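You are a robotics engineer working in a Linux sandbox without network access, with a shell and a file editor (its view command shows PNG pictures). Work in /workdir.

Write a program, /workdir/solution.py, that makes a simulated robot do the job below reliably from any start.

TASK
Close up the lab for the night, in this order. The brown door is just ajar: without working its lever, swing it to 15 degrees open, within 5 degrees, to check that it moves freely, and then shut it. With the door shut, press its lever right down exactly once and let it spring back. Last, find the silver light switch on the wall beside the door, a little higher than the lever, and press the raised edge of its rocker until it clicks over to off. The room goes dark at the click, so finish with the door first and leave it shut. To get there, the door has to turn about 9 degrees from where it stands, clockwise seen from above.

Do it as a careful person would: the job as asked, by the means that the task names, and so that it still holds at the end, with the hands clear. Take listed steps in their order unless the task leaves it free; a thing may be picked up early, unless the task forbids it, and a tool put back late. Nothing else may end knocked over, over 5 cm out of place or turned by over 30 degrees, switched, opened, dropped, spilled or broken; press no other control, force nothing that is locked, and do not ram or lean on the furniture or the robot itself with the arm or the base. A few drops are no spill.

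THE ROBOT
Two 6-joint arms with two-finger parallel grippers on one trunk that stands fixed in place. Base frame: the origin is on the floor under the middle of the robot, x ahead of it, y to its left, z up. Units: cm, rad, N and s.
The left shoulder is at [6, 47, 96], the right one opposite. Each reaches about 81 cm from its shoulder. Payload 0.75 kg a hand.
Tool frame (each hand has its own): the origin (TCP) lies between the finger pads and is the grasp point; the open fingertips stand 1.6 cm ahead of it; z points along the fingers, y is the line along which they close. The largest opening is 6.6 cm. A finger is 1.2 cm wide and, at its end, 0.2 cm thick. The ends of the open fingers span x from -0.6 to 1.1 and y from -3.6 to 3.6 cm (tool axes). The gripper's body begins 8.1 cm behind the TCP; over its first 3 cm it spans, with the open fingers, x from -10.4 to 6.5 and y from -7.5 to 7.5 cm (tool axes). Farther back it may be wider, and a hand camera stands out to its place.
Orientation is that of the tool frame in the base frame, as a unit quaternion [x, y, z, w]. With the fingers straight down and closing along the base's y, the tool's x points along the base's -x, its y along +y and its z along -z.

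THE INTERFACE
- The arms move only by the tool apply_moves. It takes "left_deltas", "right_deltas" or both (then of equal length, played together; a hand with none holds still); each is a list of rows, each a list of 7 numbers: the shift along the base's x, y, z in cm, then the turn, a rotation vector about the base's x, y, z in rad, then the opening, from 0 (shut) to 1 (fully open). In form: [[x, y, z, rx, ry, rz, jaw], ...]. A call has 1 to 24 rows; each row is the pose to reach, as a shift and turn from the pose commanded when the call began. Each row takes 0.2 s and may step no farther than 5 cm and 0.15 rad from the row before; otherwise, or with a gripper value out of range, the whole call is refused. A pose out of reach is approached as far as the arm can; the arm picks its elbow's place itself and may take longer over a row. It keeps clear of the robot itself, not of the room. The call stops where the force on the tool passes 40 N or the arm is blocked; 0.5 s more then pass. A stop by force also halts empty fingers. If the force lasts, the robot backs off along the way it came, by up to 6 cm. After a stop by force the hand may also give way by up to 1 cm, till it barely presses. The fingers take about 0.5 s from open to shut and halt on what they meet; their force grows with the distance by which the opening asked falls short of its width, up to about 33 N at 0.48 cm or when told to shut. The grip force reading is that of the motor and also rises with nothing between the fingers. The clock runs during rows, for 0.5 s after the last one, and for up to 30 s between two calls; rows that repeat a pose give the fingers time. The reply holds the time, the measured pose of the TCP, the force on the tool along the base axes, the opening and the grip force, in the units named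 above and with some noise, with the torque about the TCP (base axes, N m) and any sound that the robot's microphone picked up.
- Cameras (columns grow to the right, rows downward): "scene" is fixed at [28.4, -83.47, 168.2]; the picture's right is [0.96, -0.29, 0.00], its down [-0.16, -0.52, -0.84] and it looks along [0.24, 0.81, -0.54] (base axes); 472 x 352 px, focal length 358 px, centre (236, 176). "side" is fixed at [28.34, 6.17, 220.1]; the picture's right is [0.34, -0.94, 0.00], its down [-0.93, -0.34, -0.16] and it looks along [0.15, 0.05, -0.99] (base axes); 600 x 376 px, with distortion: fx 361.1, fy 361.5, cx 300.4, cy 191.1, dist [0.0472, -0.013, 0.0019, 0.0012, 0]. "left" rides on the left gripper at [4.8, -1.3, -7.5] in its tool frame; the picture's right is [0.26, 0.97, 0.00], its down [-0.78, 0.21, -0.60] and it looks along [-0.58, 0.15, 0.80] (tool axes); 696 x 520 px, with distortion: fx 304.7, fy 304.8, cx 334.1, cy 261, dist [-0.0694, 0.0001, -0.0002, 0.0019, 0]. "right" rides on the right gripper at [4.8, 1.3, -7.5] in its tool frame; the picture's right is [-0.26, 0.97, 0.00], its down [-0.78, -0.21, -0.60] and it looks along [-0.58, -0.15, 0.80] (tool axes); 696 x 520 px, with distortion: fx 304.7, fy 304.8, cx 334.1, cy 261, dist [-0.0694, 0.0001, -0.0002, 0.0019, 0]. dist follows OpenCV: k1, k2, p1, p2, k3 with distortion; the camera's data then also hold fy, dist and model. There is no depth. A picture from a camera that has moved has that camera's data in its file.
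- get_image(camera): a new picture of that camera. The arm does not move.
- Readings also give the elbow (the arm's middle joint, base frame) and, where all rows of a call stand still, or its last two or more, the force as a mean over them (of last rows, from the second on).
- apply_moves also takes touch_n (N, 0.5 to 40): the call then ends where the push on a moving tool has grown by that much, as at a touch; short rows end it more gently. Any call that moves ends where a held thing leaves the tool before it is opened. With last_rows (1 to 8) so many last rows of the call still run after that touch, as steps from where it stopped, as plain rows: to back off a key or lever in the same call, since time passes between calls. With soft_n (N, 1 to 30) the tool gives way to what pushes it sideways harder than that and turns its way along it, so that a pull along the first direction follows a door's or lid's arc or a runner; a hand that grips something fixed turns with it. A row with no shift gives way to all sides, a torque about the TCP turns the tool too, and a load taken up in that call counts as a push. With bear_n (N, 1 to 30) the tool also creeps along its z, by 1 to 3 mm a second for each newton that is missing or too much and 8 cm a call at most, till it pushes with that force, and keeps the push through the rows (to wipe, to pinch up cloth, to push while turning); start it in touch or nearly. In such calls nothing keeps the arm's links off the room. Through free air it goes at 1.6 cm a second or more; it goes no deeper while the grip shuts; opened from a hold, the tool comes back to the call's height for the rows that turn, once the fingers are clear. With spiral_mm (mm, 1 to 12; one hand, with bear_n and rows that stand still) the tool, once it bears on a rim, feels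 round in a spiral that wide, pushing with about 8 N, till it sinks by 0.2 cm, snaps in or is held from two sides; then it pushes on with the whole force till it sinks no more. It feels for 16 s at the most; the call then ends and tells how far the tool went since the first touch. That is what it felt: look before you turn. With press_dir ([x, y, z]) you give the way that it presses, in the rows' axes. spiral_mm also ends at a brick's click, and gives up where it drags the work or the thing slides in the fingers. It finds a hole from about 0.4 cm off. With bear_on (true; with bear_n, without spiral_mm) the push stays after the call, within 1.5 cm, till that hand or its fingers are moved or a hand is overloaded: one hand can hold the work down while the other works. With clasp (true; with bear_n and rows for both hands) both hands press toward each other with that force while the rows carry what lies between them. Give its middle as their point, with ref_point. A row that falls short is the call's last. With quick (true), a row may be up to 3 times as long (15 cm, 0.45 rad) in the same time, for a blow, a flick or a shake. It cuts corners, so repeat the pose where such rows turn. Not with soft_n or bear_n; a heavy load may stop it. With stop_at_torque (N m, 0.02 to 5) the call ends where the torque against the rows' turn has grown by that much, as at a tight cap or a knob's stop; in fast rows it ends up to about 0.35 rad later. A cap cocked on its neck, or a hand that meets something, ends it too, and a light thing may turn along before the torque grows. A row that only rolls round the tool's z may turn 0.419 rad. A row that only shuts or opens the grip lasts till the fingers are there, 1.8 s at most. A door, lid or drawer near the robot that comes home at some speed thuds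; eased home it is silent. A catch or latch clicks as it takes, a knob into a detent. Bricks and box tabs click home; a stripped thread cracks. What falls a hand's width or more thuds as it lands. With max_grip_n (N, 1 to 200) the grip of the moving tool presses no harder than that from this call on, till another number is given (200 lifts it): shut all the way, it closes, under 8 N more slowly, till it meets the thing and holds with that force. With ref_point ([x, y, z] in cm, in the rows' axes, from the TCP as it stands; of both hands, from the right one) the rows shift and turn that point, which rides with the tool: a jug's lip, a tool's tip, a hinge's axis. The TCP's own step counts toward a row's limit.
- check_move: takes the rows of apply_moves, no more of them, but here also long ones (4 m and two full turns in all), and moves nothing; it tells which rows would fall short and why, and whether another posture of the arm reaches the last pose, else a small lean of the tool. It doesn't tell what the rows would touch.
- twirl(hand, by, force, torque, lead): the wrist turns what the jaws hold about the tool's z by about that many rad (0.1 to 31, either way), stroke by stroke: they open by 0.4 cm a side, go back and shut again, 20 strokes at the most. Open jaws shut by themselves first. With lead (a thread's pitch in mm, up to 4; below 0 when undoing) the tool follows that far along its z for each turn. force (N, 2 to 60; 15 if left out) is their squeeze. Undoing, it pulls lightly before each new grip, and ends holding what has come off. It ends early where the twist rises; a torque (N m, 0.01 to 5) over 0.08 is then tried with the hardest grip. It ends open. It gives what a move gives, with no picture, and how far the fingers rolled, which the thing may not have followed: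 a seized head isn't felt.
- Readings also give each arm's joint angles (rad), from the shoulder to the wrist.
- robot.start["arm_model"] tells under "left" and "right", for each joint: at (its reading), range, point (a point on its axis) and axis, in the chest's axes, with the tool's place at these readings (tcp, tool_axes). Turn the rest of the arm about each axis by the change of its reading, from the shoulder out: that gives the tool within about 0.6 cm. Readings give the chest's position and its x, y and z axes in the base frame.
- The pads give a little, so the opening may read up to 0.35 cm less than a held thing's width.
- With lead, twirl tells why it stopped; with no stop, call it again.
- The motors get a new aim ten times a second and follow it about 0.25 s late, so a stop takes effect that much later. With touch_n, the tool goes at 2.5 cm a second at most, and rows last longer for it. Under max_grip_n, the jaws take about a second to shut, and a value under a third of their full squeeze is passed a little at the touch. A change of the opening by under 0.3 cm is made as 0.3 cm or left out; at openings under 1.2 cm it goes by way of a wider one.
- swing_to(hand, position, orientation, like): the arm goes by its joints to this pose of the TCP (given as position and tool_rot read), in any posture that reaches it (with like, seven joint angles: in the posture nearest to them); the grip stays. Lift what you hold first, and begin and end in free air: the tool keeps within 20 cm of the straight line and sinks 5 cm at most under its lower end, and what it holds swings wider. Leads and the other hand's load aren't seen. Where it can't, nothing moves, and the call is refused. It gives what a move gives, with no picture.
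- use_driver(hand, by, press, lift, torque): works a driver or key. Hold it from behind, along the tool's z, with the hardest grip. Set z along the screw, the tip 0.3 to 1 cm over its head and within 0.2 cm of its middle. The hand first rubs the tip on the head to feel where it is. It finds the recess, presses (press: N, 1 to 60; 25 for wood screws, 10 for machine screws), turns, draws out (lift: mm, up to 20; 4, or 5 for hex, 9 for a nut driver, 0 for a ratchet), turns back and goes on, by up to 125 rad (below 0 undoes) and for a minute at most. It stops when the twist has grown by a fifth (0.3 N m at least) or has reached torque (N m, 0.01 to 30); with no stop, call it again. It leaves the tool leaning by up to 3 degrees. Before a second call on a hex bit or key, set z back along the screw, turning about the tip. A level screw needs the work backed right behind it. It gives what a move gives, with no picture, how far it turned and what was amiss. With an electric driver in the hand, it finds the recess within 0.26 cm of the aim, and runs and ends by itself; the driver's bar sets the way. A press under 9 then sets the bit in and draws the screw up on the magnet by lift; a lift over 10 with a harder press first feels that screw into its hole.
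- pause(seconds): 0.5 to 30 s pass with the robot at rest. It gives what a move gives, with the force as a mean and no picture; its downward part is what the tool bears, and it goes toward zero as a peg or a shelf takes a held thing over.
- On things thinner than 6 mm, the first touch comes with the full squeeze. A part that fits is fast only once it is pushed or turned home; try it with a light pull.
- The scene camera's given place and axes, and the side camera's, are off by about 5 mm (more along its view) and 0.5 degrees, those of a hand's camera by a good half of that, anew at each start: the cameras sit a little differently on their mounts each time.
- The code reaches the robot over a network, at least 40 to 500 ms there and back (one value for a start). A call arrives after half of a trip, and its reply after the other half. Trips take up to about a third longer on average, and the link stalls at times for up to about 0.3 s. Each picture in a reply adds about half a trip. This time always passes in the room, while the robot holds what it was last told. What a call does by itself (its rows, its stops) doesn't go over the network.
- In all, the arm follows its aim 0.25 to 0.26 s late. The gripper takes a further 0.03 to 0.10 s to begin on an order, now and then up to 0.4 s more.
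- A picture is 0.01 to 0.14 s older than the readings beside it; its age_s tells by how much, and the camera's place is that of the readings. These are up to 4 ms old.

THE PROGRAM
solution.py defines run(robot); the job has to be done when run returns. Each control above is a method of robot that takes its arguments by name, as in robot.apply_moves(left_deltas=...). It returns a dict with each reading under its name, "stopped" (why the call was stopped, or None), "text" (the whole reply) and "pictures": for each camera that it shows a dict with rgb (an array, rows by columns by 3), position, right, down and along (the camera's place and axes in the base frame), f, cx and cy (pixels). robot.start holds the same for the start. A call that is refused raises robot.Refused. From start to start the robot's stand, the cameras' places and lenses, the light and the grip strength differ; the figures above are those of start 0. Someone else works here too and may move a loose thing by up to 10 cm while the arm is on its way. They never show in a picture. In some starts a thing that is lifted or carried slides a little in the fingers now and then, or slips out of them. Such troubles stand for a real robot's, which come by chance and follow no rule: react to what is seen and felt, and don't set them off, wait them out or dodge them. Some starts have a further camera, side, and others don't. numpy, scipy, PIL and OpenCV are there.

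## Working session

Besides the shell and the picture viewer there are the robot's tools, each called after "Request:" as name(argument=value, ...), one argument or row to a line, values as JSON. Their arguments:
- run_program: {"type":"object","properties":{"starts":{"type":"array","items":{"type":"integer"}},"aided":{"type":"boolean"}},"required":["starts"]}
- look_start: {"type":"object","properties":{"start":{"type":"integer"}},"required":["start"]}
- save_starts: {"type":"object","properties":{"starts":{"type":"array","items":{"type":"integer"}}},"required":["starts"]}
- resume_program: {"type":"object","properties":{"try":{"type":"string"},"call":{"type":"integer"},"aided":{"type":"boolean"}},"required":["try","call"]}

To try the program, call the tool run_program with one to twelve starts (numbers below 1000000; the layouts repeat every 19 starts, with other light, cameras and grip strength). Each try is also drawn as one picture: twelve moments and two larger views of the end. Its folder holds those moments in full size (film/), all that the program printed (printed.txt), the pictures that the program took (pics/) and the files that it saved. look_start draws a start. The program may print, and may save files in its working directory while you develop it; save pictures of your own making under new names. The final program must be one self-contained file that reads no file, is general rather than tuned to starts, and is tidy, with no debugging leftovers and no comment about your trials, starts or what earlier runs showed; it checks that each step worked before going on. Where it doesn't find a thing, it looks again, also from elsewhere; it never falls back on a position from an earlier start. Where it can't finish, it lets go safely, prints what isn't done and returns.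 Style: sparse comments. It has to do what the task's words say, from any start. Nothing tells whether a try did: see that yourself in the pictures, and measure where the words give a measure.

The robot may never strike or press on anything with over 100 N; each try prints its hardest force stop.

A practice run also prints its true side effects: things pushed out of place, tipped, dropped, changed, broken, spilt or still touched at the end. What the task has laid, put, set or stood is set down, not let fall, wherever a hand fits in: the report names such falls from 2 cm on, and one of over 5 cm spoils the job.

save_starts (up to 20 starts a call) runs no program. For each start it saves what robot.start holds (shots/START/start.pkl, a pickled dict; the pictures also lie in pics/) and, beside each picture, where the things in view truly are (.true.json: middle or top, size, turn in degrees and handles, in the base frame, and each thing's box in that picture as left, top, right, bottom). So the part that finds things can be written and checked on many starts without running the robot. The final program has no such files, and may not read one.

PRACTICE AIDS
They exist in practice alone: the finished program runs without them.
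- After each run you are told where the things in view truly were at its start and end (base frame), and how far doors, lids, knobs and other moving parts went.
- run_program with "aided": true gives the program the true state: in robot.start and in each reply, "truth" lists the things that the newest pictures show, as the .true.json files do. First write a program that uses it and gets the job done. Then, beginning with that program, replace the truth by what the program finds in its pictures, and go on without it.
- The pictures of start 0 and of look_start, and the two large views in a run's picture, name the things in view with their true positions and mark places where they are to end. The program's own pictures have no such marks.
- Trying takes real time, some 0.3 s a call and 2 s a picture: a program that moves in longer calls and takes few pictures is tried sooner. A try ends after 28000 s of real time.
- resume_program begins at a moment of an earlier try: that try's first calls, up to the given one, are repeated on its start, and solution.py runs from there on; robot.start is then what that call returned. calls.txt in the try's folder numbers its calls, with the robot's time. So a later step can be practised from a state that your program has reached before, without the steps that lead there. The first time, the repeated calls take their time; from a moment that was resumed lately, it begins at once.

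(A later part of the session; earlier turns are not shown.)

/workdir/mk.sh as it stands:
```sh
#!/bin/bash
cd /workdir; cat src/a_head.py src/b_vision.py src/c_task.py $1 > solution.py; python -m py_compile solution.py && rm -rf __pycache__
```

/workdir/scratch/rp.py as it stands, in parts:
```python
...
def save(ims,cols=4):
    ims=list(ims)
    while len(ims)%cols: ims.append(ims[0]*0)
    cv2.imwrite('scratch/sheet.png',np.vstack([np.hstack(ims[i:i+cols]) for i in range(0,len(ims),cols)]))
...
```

View /workdir/runs/022_start5002/film.png

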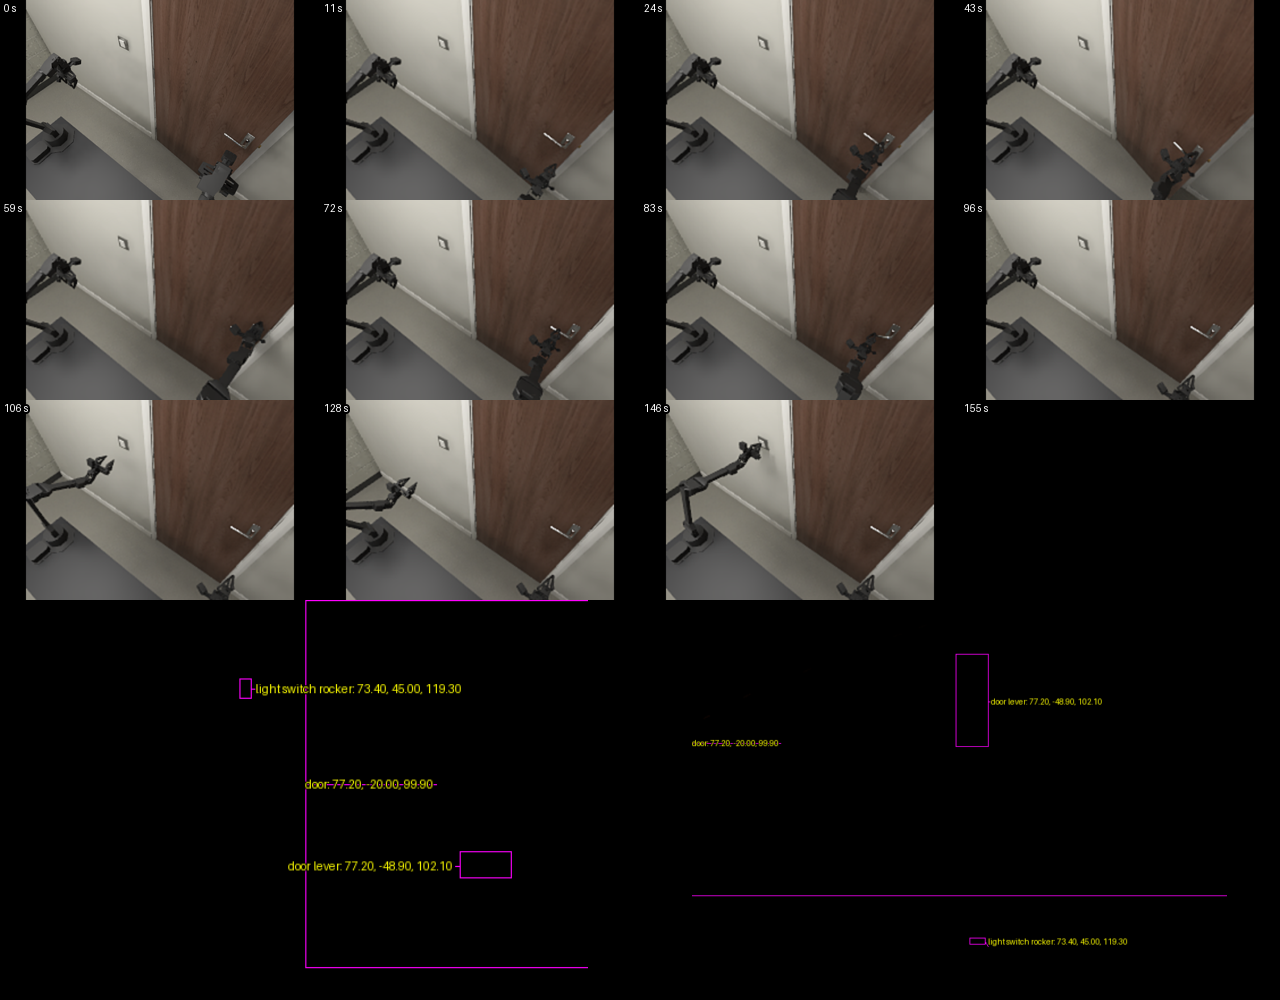

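View /workdir/runs/022_start5007/film.png

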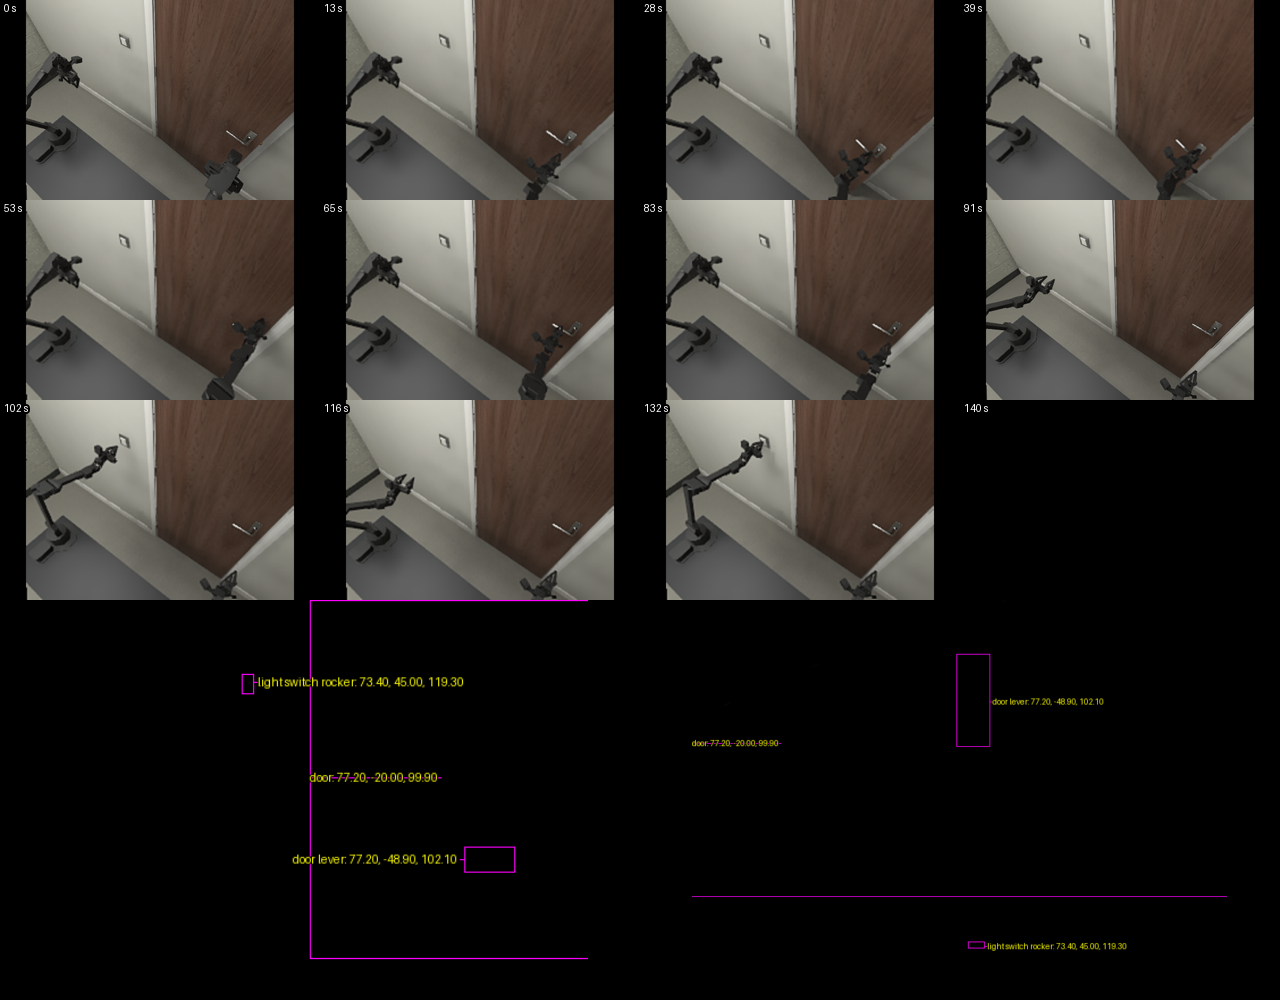

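```bash
cd /workdir && ls; ls src; python - <<'E'
from PIL import Image
W,H=696,520
im=Image.new('RGB',(W*3,H*2))
for r,s in enumerate((5002,5007)):
    for c,n in enumerate(('072','084','094')):
        im.paste(Image.open(f'runs/022_start{s}/pics/{n}_left.png').convert('RGB'),(c*W,r*H))
im.resize((W*3*3//4,H*2*3//4)).save('/tmp/sw_retry.png')
E
cat runs/022_start5002/pics/072_left.json; cat src/*dbg* src/*debug* 2>/dev/null | head -120
```

```text
mk.sh
pics
runs
scratch
shots
solution.py
src
start0
a_head.py
b_vision.py
c_task.py
solution_021.bak
z_debug.py
z_exp.py
z_fault.py
z_shut.py
{"position": [57.76, 44.46, 111.3], "right": [0.0264, 0.9609, -0.2756], "down": [-0.7325, 0.2062, 0.6488], "along": [0.6802, 0.1848, 0.7093], "f": 304.7, "cx": 334.1, "cy": 261.0, "fy": 304.8, "dist": [-0.0694, 0.0001, -0.0002, 0.0019, 0], "model": "radial", "age_s": 0.032}

# ---- debug wrapper
import sys, pickle
np.set_printoptions(precision=2, suppress=True, linewidth=200)
_run, _out, _things, _pics = run, [], {}, []
def _log(*a): _out.append(' '.join(str(x) for x in a))
def _who():
    f = sys._getframe(2)
    while f and f.f_code.co_name in ('play','shift','goto','set_jaw','look','call','inspect','<genexpr>'): f = f.f_back
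    return f"{f.f_code.co_name}:{f.f_lineno}"
class _Proxy:
    def __init__(s, r): s._r = r; s.start = r.start; s.Refused = r.Refused; s.n = 0
    def __getattr__(s, name):
        def call(**kw):
            r = getattr(s._r, name)(**kw); s.n += 1
            if name != 'get_image':
                side = kw.get('hand') or ('left' if 'left_deltas' in kw else 'right')
                p = np.array(r[side+'_position']); t = _things.get(side)
                _log(s.n, _who(), 't%.1f' % r['time_s'], 'p', p, 'loc', t.local(p) if t else '', 'F', np.array(r[side+'_ft_force']).round(), 'w', r[side+'_gripper_width'], 'q6', r[side+'_joint angles'][5],
                     'STOP ' + str(r['stopped'])[:40] if r['stopped'] else '', r.get('heard', ''), [x.get('now') for x in r.get('truth', []) if isinstance(x, dict)] or '')
            return r
        return call
def _wrap(cls, side):
    see = cls.see
    def f(self, view, tcp):
        ok = see(self, view, tcp); _things[side] = self; x = self.state
        _log('  see', cls.__name__, ok, 'o', x[:3], 'yaw %.1f' % x[3], 'tilt', x[4:7], x[7:10], 'sh', x[10:13], 'm %.2f' % (x[13] if len(x) > 13 else self.lean), x[14:])
        return ok
    cls.see = f
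_wrap(Door, 'right'); _wrap(Switch, 'left')
def run(robot):
    try: _run(_Proxy(robot))
    finally: open('trace.txt', 'w').write('\n'.join(_out) + '\n')
```

View /tmp/sw_retry.png

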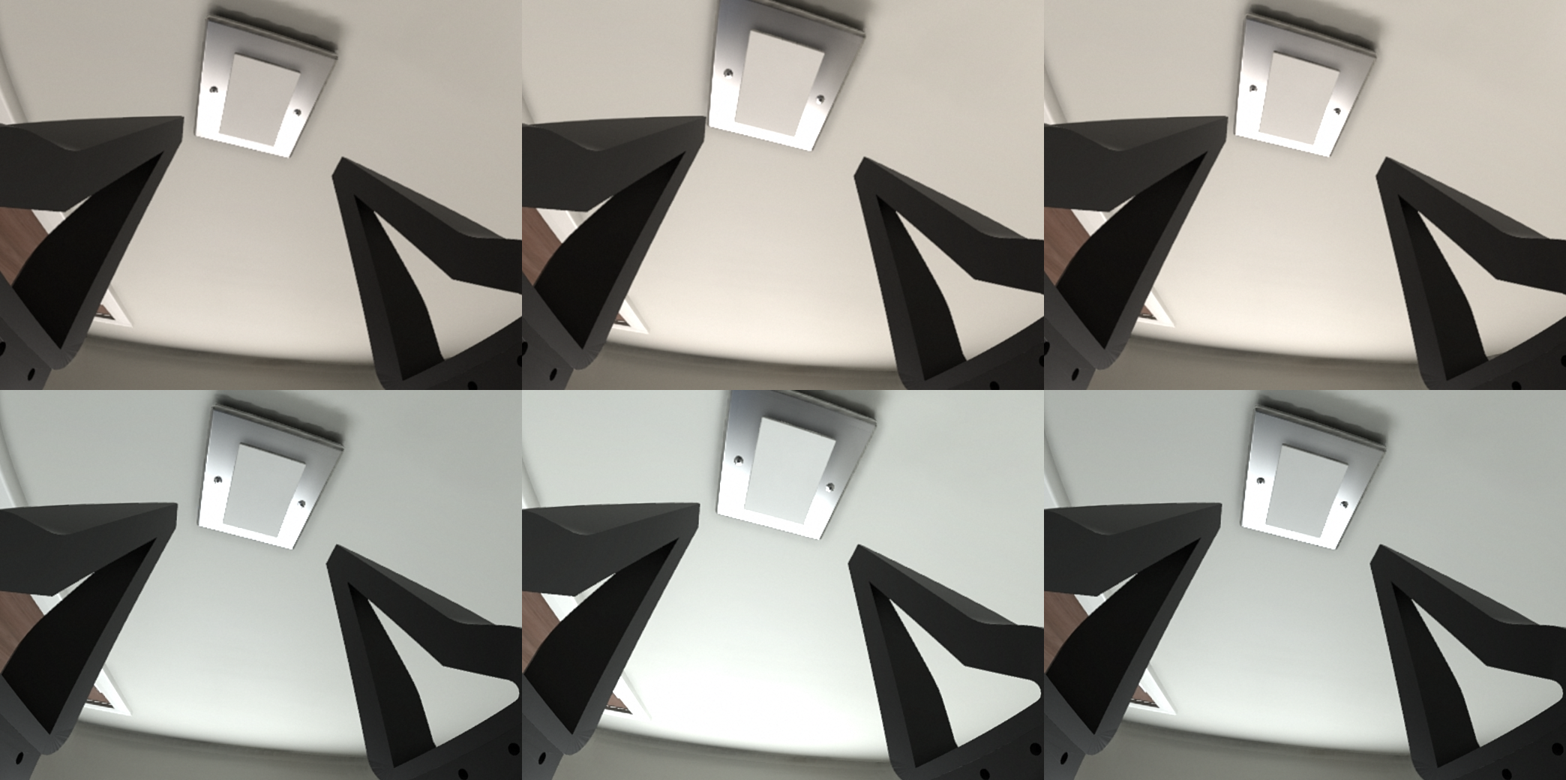

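```bash
cd /workdir && cp solution.py src/solution_022.bak && ./mk.sh src/z_debug.py && wc -l solution.py
```

```text
614 solution.py
```

Request:
run_program(
  starts=[5002,5007,5000],
  aided=true,
)

```text
start 5002: the program ran to its end; ended at 152 s after 86 calls; force stops 1, the hardest at 40 N; side effects: none; picture: runs/023_start5002/film.png
truly, at the start (base frame, cm): door middle [73.1, -20.0, 99.9], turned to 6.0 degrees (shut 0.0, open 100.0); door lever middle [70.1, -48.7, 102.1], turned to -0.0 degrees (shut 0.0, open 40.0); light switch rocker middle [73.4, 45.0, 119.3], turned to 7.0 degrees (shut -7.0, open 7.0)
truly, at the end (base frame, cm): door middle [77.2, -20.0, 99.9], turned to -0.0 degrees (shut 0.0, open 100.0); door lever middle [77.2, -48.9, 102.1], turned to -0.0 degrees (shut 0.0, open 40.0); light switch rocker middle [73.4, 45.0, 119.3], turned to -7.0 degrees (shut -7.0, open 7.0)
truly, parts that move: door turns from 0 (shut) to 100 (open) degrees: 6 at the start, -0 to 14.2 on the way, -0 at the end; door lever turns from 0 (shut) to 40 (open) degrees: -0 at the start, -0 to 40 on the way, -0 at the end; light switch rocker turns from -7 (shut) to 7 (open) degrees: 7 at the start, -7 to 7 on the way, -7 at the end
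Done.

start 5007: the program ran to its end; ended at 139 s after 86 calls; force stops 2, the hardest at 40 N; side effects: none; picture: runs/023_start5007/film.png
truly, at the start (base frame, cm): door middle [73.1, -20.0, 99.9], turned to 6.0 degrees (shut 0.0, open 100.0); door lever middle [70.1, -48.7, 102.1], turned to -0.0 degrees (shut 0.0, open 40.0); light switch rocker middle [73.4, 45.0, 119.3], turned to 7.0 degrees (shut -7.0, open 7.0)
truly, at the end (base frame, cm): door middle [77.2, -20.0, 99.9], turned to -0.0 degrees (shut 0.0, open 100.0); door lever middle [77.2, -48.9, 102.1], turned to -0.0 degrees (shut 0.0, open 40.0); light switch rocker middle [73.4, 45.0, 119.3], turned to -7.0 degrees (shut -7.0, open 7.0)
truly, parts that move: door turns from 0 (shut) to 100 (open) degrees: 6 at the start, -0 to 14.5 on the way, -0 at the end; door lever turns from 0 (shut) to 40 (open) degrees: -0 at the start, -0 to 40 on the way, -0 at the end; light switch rocker turns from -7 (shut) to 7 (open) degrees: 7 at the start, -7 to 7 on the way, -7 at the end
Done.

start 5000: the program ran to its end; ended at 114 s after 68 calls; force stops 2, the hardest at 40 N; side effects: none; picture: runs/023_start5000/film.png
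truly, at the start (base frame, cm): door middle [73.1, -15.0, 99.9], turned to 6.0 degrees (shut 0.0, open 100.0); door lever middle [70.1, -43.7, 102.1], turned to -0.0 degrees (shut 0.0, open 40.0); light switch rocker middle [73.4, 50.0, 119.3], turned to 7.0 degrees (shut -7.0, open 7.0)
truly, at the end (base frame, cm): door middle [77.2, -15.0, 99.9], turned to 0.0 degrees (shut 0.0, open 100.0); door lever middle [77.2, -43.9, 102.1], turned to -0.0 degrees (shut 0.0, open 40.0); light switch rocker middle [73.4, 50.0, 119.3], turned to -7.0 degrees (shut -7.0, open 7.0)
truly, parts that move: door turns from 0 (shut) to 100 (open) degrees: 6 at the start, -0 to 14.4 on the way, 0 at the end; door lever turns from 0 (shut) to 40 (open) degrees: -0 at the start, -0 to 40 on the way, -0 at the end; light switch rocker turns from -7 (shut) to 7 (open) degrees: 7 at the start, -7 to 7 on the way, -7 at the end
Done.
```

```bash
cd /workdir && cp src/solution_022.bak solution.py; for s in 5002 5007 5000; do echo "=== $s"; sed -n '/face_forward.*/,$p' runs/023_start$s/trace.txt | awk '/face_forward/{n++} n>=2' | cut -c1-220; done
```

```text
=== 5002
47 face_forward:380 t97.8 p [ 42.22  47.03 107.07] loc  F [11.  2. -0.] w 6.6 q6 -0.63   [-0.0, -0.0, 7.0]
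49 sightings:417 t99.4 p [ 42.08  46.21 106.42] loc  F [1. 2. 7.] w 6.6 q6 -1.108   [-0.0, -0.0, 7.0]
  see Switch True o [ 73.43  46.63 117.64] yaw 1.0 tilt [ 1.04  0.55 -0.92] [ 0.07  0.03 -0.06] sh [0.01 0.01 0.  ] m 0.15 []
51 sightings:422 t101.6 p [ 52.    46.16 110.95] loc [-21.43  -0.11  -6.69] F [-12.   1.   0.] w 6.6 q6 -0.86   [-0.0, -0.0, 7.0]
  see Switch True o [ 73.5   46.34 117.74] yaw 0.8 tilt [ 1.27  0.59 -1.23] [0.12 0.08 0.11] sh [-0.05  0.03 -0.06] m 0.20 []
53 sightings:422 t103.7 p [ 59.69  46.   115.07] loc [-13.87  -0.12  -2.74] F [-14.   1.  -2.] w 6.6 q6 -0.679   [-0.0, -0.0, 7.0]
  see Switch True o [ 73.54  46.22 117.86] yaw 0.3 tilt [ 1.35  0.55 -1.37] [0.17 0.12 0.18] sh [-0.09  0.03 -0.15] m 0.20 []
55 sightings:422 t105.6 p [ 64.31  46.16 117.42] loc [-9.32  0.03 -0.59] F [-15.  -1.  -3.] w 6.6 q6 -0.565   [-0.0, -0.0, 7.0]
  see Switch True o [ 73.55  46.17 117.97] yaw 0.1 tilt [ 1.43  0.46 -1.42] [0.23 0.04 0.16] sh [-0.08  0.02 -0.19] m 0.25 []
58 switch_off:550 t108.4 p [ 64.43  46.16 117.36] loc [-9.19  0.03 -0.8 ] F [-12.  -0.  -0.] w 0.15 q6 -0.56   [-0.0, -0.0, 7.0]
59 switch_off:552 t109.8 p [ 65.85  46.13 119.86] loc [-7.77 -0.01  1.7 ] F [-16.   0.  -4.] w 0.15 q6 -0.464   [-0.0, -0.0, 7.0]
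60 switch_off:552 t111.1 p [ 67.79  46.12 119.87] loc [-5.83 -0.02  1.71] F [-17.   1.  -4.] w 0.15 q6 -0.435   [-0.0, -0.0, 7.0]
61 switch_off:552 t112.3 p [ 69.78  46.05 119.78] loc [-3.84 -0.09  1.62] F [-18.  -0.  -4.] w 0.15 q6 -0.407   [-0.0, -0.0, 7.0]
62 switch_off:554 t116.9 p [ 71.39  46.17 119.73] loc [-2.23  0.02  1.57] F [-20.   0.  -5.] w 0.15 q6 -0.379   [-0.0, -0.0, 7.0]
63 switch_off:554 t118.8 p [ 71.6   46.19 119.73] loc [-2.02  0.04  1.57] F [-1. -1.  2.] w 0.15 q6 -0.374 STOP stopped in row 5 (left hand): the force   [-0.0, -0.0, 6.5]
64 switch_off:556 t120.2 p [ 65.21  46.39 118.95] loc [-8.41  0.26  0.79] F [18. -1.  1.] w 0.15 q6 -0.473   [-0.0, -0.0, 7.0]
65 switch_off:557 t122.1 p [ 65.08  46.37 118.92] loc [-8.54  0.24  0.76] F [13.  1. -2.] w 6.6 q6 -0.475   [-0.0, -0.0, 7.0]
68 sightings:417 t125.8 p [ 41.61  44.44 110.52] loc [-32.02  -1.65  -7.64] F [13.  0. -1.] w 6.6 q6 -0.894   [-0.0, -0.0, 7.0]
  see Switch True o [ 73.47  46.73 116.92] yaw 0.2 tilt [ 1.    1.68 -0.3 ] [ 0.06  0.11 -0.02] sh [0.   0.   0.01] m 0.05 []
70 sightings:422 t128.1 p [ 51.73  46.71 111.08] loc [-21.73   0.06  -5.83] F [-12.  -2.  -0.] w 6.6 q6 -0.923   [-0.0, -0.0, 7.0]
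  see Switch True o [ 73.54  46.48 117.51] yaw 0.4 tilt [ 1.17  1.06 -0.78] [ 0.03  0.1  -0.09] sh [-0.14 -0.01 -0.16] m 0.20 []
72 sightings:422 t130.1 p [ 59.83  46.52 115.03] loc [-13.84   0.12  -2.64] F [-14.   2.  -2.] w 6.6 q6 -0.695   [-0.0, -0.0, 7.0]
  see Switch True o [ 73.53  46.22 117.79] yaw 0.3 tilt [ 1.35  0.7  -1.28] [ 0.13  0.02 -0.04] sh [-0.09  0.04 -0.22] m 0.20 []
74 sightings:422 t131.8 p [ 64.12  46.15 117.35] loc [-9.5   0.02 -0.66] F [-15.   0.  -3.] w 6.6 q6 -0.559   [-0.0, -0.0, 7.0]
  see Switch True o [ 73.53  46.18 117.95] yaw 0.1 tilt [ 1.4   0.51 -1.32] [ 0.14 -0.01  0.14] sh [-0.09  0.02 -0.25] m 0.25 []
77 switch_off:550 t134.7 p [ 64.35  46.09 117.38] loc [-9.27 -0.06 -0.81] F [-8.  0.  0.] w 0.12 q6 -0.559   [-0.0, -0.0, 7.0]
78 switch_off:552 t136.1 p [ 65.82  46.02 119.85] loc [-7.8  -0.13  1.66] F [-16.   1.  -4.] w 0.12 q6 -0.463   [-0.0, -0.0, 7.0]
79 switch_off:552 t137.5 p [ 67.85  46.06 119.82] loc [-5.77 -0.09  1.63] F [-17.  -1.  -3.] w 0.12 q6 -0.433   [-0.0, -0.0, 7.0]
80 switch_off:552 t138.6 p [ 69.79  46.08 119.95] loc [-3.83 -0.08  1.76] F [-18.  -1.  -4.] w 0.12 q6 -0.408   [-0.0, -0.0, 7.0]
81 switch_off:554 t143.2 p [ 71.48  46.24 119.86] loc [-2.14  0.08  1.67] F [-20.  -2.  -5.] w 0.12 q6 -0.38   [-0.0, -0.0, 7.0]
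82 switch_off:554 t145.0 p [ 71.57  46.25 119.92] loc [-2.05  0.09  1.73] F [ 0. -1.  1.] w 0.1 q6 -0.379 STOP stopped in row 5 (left hand): the force  click [-0.0, -0.0, -7.0]
83 switch_off:556 t146.3 p [ 65.32  46.26 119.06] loc [-8.3   0.11  0.87] F [17.  1.  2.] w 0.12 q6 -0.475   [-0.0, -0.0, -7.0]
84 switch_off:557 t148.3 p [ 65.21  46.22 118.98] loc [-8.41  0.07  0.79] F [14. -0. -3.] w 6.56 q6 -0.476   [-0.0, -0.0, -7.0]
86 withdraw:389 t151.4 p [ 41.57  46.2  120.87] loc [-32.05   0.09   2.68] F [11.  0.  2.] w 6.56 q6 -0.433   [-0.0, -0.0, -7.0]
=== 5007
48 face_forward:380 t89.9 p [ 42.32  47.16 106.95] loc  F [13. -1. -1.] w 6.6 q6 -0.621   [-0.0, -0.0, 7.0]
50 sightings:417 t91.4 p [ 42.    42.74 109.29] loc  F [2. 2. 8.] w 6.6 q6 -0.988   [-0.0, -0.0, 7.0]
  see Switch True o [ 73.45  39.47 117.61] yaw -1.8 tilt [-4.01  1.65  1.51] [-0.25  0.1   0.09] sh [ 0.   -0.01  0.  ] m 0.10 []
52 sightings:422 t93.5 p [ 52.23  39.85 110.79] loc [-21.22  -0.28  -6.82] F [-13.   2.  -0.] w 6.6 q6 -0.888   [-0.0, -0.0, 7.0]
  see Switch True o [ 73.62  40.6  117.77] yaw -1.6 tilt [-4.75  1.49  3.03] [-0.32  0.03 -0.14] sh [-0.07 -0.09 -0.05] m 0.15 []
54 sightings:422 t95.3 p [ 59.77  41.22 115.19] loc [-13.93   0.14  -2.63] F [-14.   1.  -2.] w 6.6 q6 -0.691   [-0.0, -0.0, 7.0]
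  see Switch True o [ 73.62  41.32 117.93] yaw -0.2 tilt [-5.15  1.06  4.11] [-0.57 -0.22 -0.49] sh [-0.08 -0.17 -0.08] m 0.20 []
56 sightings:422 t97.0 p [ 64.31  41.38 117.38] loc [-9.38 -0.15 -0.62] F [-17.   2.  -3.] w 6.6 q6 -0.555   [-0.0, -0.0, 7.0]
  see Switch True o [ 73.63  41.71 117.99] yaw 0.5 tilt [-5.47  0.87  4.84] [-0.71 -0.15 -0.31] sh [-0.07 -0.18 -0.07] m 0.20 []
59 switch_off:550 t99.8 p [ 64.33  41.42 117.46] loc [-9.38 -0.38 -0.6 ] F [-13.  -0.  -2.] w 0.27 q6 -0.553   [-0.0, -0.0, 7.0]
60 switch_off:552 t101.1 p [ 65.94  41.75 119.63] loc [-7.76 -0.07  1.57] F [-17.   0.  -4.] w 0.27 q6 -0.457   [-0.0, -0.0, 7.0]
61 switch_off:552 t102.3 p [ 67.95  41.78 119.86] loc [-5.75 -0.05  1.8 ] F [-19.   0.  -5.] w 0.27 q6 -0.417   [-0.0, -0.0, 7.0]
62 switch_off:552 t103.4 p [ 69.84  41.87 119.77] loc [-3.86  0.02  1.71] F [-20.   0.  -6.] w 0.27 q6 -0.407   [-0.0, -0.0, 7.0]
63 switch_off:554 t108.2 p [ 71.49  41.95 119.73] loc [-2.21  0.08  1.67] F [-1.  0.  2.] w 0.27 q6 -0.374 STOP stopped in row 19 (left hand): the force  [-0.0, -0.0, 6.4]
64 switch_off:556 t109.5 p [ 64.98  42.01 118.99] loc [-8.72  0.2   0.93] F [18.  0.  3.] w 0.27 q6 -0.473   [-0.0, -0.0, 7.0]
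65 switch_off:557 t111.3 p [ 64.85  42.03 118.95] loc [-8.85  0.23  0.89] F [15. -0.  2.] w 6.56 q6 -0.476   [-0.0, -0.0, 7.0]
68 sightings:417 t114.6 p [ 42.    45.26 110.14] loc [-31.67   3.67  -7.92] F [14.  1. -1.] w 6.56 q6 -0.908   [-0.0, -0.0, 7.0]
  see Switch True o [ 73.45  39.48 117.28] yaw -1.2 tilt [-4.23  1.5   1.09] [-0.26  0.09  0.07] sh [ 0.   -0.01  0.  ] m 0.10 []
70 sightings:422 t116.6 p [ 51.75  40.16 111.24] loc [-21.71   0.21  -6.04] F [-12.   3.  -1.] w 6.56 q6 -0.915   [-0.0, -0.0, 7.0]
  see Switch True o [ 73.7   40.57 117.7 ] yaw -1.6 tilt [-4.75  1.39  2.77] [-0.09  0.29  0.04] sh [-0.06 -0.07 -0.17] m 0.20 []
72 sightings:422 t118.5 p [ 59.72  40.95 115.27] loc [-14.04  -0.07  -2.6 ] F [-15.   2.  -2.] w 6.56 q6 -0.689   [-0.0, -0.0, 7.0]
  see Switch True o [ 73.69  41.32 117.87] yaw -0.5 tilt [-5.19  1.04  3.94] [-0.53 -0.03 -0.32] sh [-0.   -0.18 -0.09] m 0.25 []
74 sightings:422 t120.1 p [ 64.33  41.5  117.45] loc [-9.36 -0.08 -0.51] F [-16.   0.  -3.] w 6.56 q6 -0.56   [-0.0, -0.0, 7.0]
  see Switch True o [ 73.67  41.67 117.99] yaw 0.2 tilt [-5.45  0.74  4.59] [-0.58 -0.22 -0.34] sh [-0.02 -0.17 -0.12] m 0.25 []
77 switch_off:550 t122.5 p [ 64.46  41.55 117.47] loc [-9.23 -0.25 -0.64] F [-15.  -1.  -3.] w 0.17 q6 -0.548   [-0.0, -0.0, 7.0]
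78 switch_off:552 t123.8 p [ 65.95  41.74 119.61] loc [-7.74 -0.07  1.5 ] F [-17.   1.  -3.] w 0.17 q6 -0.463   [-0.0, -0.0, 7.0]
79 switch_off:552 t125.0 p [ 67.84  41.76 119.83] loc [-5.85 -0.06  1.72] F [-18.   0.  -4.] w 0.17 q6 -0.417   [-0.0, -0.0, 7.0]
80 switch_off:552 t126.3 p [ 69.78  41.73 119.74] loc [-3.91 -0.1   1.63] F [-20.   0.  -5.] w 0.17 q6 -0.389   [-0.0, -0.0, 7.0]
81 switch_off:554 t130.8 p [ 71.44  41.78 119.8 ] loc [-2.25 -0.05  1.69] F [-24.   1.  -6.] w 0.17 q6 -0.356   [-0.0, -0.0, 6.8]
82 switch_off:554 t132.4 p [ 71.54  41.8  119.85] loc [-2.15 -0.03  1.74] F [-3. -0.  2.] w 0.17 q6 -0.351 STOP stopped in row 5 (left hand): the force  click [-0.0, -0.0, -7.0]
83 switch_off:556 t133.8 p [ 65.16  41.96 119.09] loc [-8.53  0.15  0.98] F [18.  1.  2.] w 0.17 q6 -0.45   [-0.0, -0.0, -7.0]
84 switch_off:557 t135.6 p [ 65.01  41.93 119.01] loc [-8.68  0.12  0.9 ] F [12. -0. -2.] w 6.56 q6 -0.45   [-0.0, -0.0, -7.0]
86 withdraw:389 t138.5 p [ 41.7   41.76 121.01] loc [-31.99   0.06   2.9 ] F [13. -1.  3.] w 6.56 q6 -0.422   [-0.0, -0.0, -7.0]
=== 5000
48 face_forward:380 t91.1 p [ 42.28  46.93 106.96] loc  F [13.  1.  0.] w 6.6 q6 -0.62   [0.0, -0.0, 7.0]
50 sightings:417 t92.5 p [ 42.05  47.68 108.86] loc  F [ 2. -2.  8.] w 6.6 q6 -0.986   [0.0, -0.0, 7.0]
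  see Switch True o [ 73.52  52.4  118.62] yaw 1.0 tilt [ 2.41  1.36 -0.66] [ 0.15  0.08 -0.04] sh [-0.01  0.   -0.  ] m 0.15 []
52 sightings:422 t94.4 p [ 52.16  52.05 111.96] loc [-21.36   0.02  -6.66] F [-11.  -3.  -2.] w 6.6 q6 -0.848   [0.0, -0.0, 7.0]
  see Switch True o [ 73.62  51.84 118.93] yaw 1.1 tilt [ 2.83  1.25 -1.48] [ 0.13  0.16 -0.01] sh [-0.04  0.03 -0.13] m 0.20 []
54 sightings:422 t96.0 p [ 59.77  51.8  116.47] loc [-13.89   0.26  -2.59] F [-14.   0.  -3.] w 6.6 q6 -0.648   [0.0, -0.0, 7.0]
  see Switch True o [ 73.64  51.62 119.06] yaw 0.7 tilt [ 3.04  1.18 -1.8 ] [0.3  0.13 0.17] sh [-0.06  0.05 -0.13] m 0.25 []
56 sightings:422 t97.3 p [ 64.32  51.47 118.57] loc [-9.38  0.   -0.62] F [-15.  -1.  -4.] w 6.6 q6 -0.532   [0.0, -0.0, 7.0]
  see Switch True o [ 73.67  51.56 119.12] yaw 0.2 tilt [ 3.15  1.14 -1.85] [0.38 0.08 0.34] sh [-0.1   0.03 -0.13] m 0.30 []
59 switch_off:550 t99.5 p [ 64.48  51.42 118.62] loc [-9.28 -0.08 -0.63] F [-11.  -0.  -3.] w 0.25 q6 -0.529   [0.0, -0.0, 7.0]
60 switch_off:552 t100.7 p [ 66.06  51.41 120.83] loc [-7.7  -0.09  1.58] F [-18.  -3.  -5.] w 0.25 q6 -0.445   [0.0, -0.0, 7.0]
61 switch_off:552 t101.7 p [ 68.05  51.47 120.92] loc [-5.71 -0.04  1.67] F [-18.  -2.  -6.] w 0.25 q6 -0.403   [0.0, -0.0, 7.0]
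62 switch_off:552 t102.7 p [ 69.9   51.73 120.86] loc [-3.86  0.21  1.61] F [-19.   0.  -6.] w 0.25 q6 -0.387   [0.0, -0.0, 7.0]
63 switch_off:554 t107.1 p [ 71.32  51.74 120.9 ] loc [-2.44  0.22  1.65] F [-21.  -1.  -5.] w 0.25 q6 -0.36   [0.0, -0.0, 1.6]
64 switch_off:554 t108.7 p [ 71.55  51.76 120.85] loc [-2.21  0.24  1.6 ] F [-4.  0.  1.] w 0.25 q6 -0.354 STOP stopped in row 5 (left hand): the force  click [0.0, -0.0, -7.0]
65 switch_off:556 t109.9 p [ 65.15  51.6  120.32] loc [-8.61  0.1   1.07] F [18.  1.  2.] w 0.25 q6 -0.452   [0.0, -0.0, -7.0]
66 switch_off:557 t111.7 p [ 65.04  51.56 120.21] loc [-8.72  0.06  0.96] F [14.  0. -1.] w 6.6 q6 -0.459   [0.0, -0.0, -7.0]
68 withdraw:389 t114.4 p [ 41.59  51.73 121.98] loc [-32.17   0.32   2.73] F [11.  2.  3.] w 6.6 q6 -0.454   [0.0, -0.0, -7.0]
```

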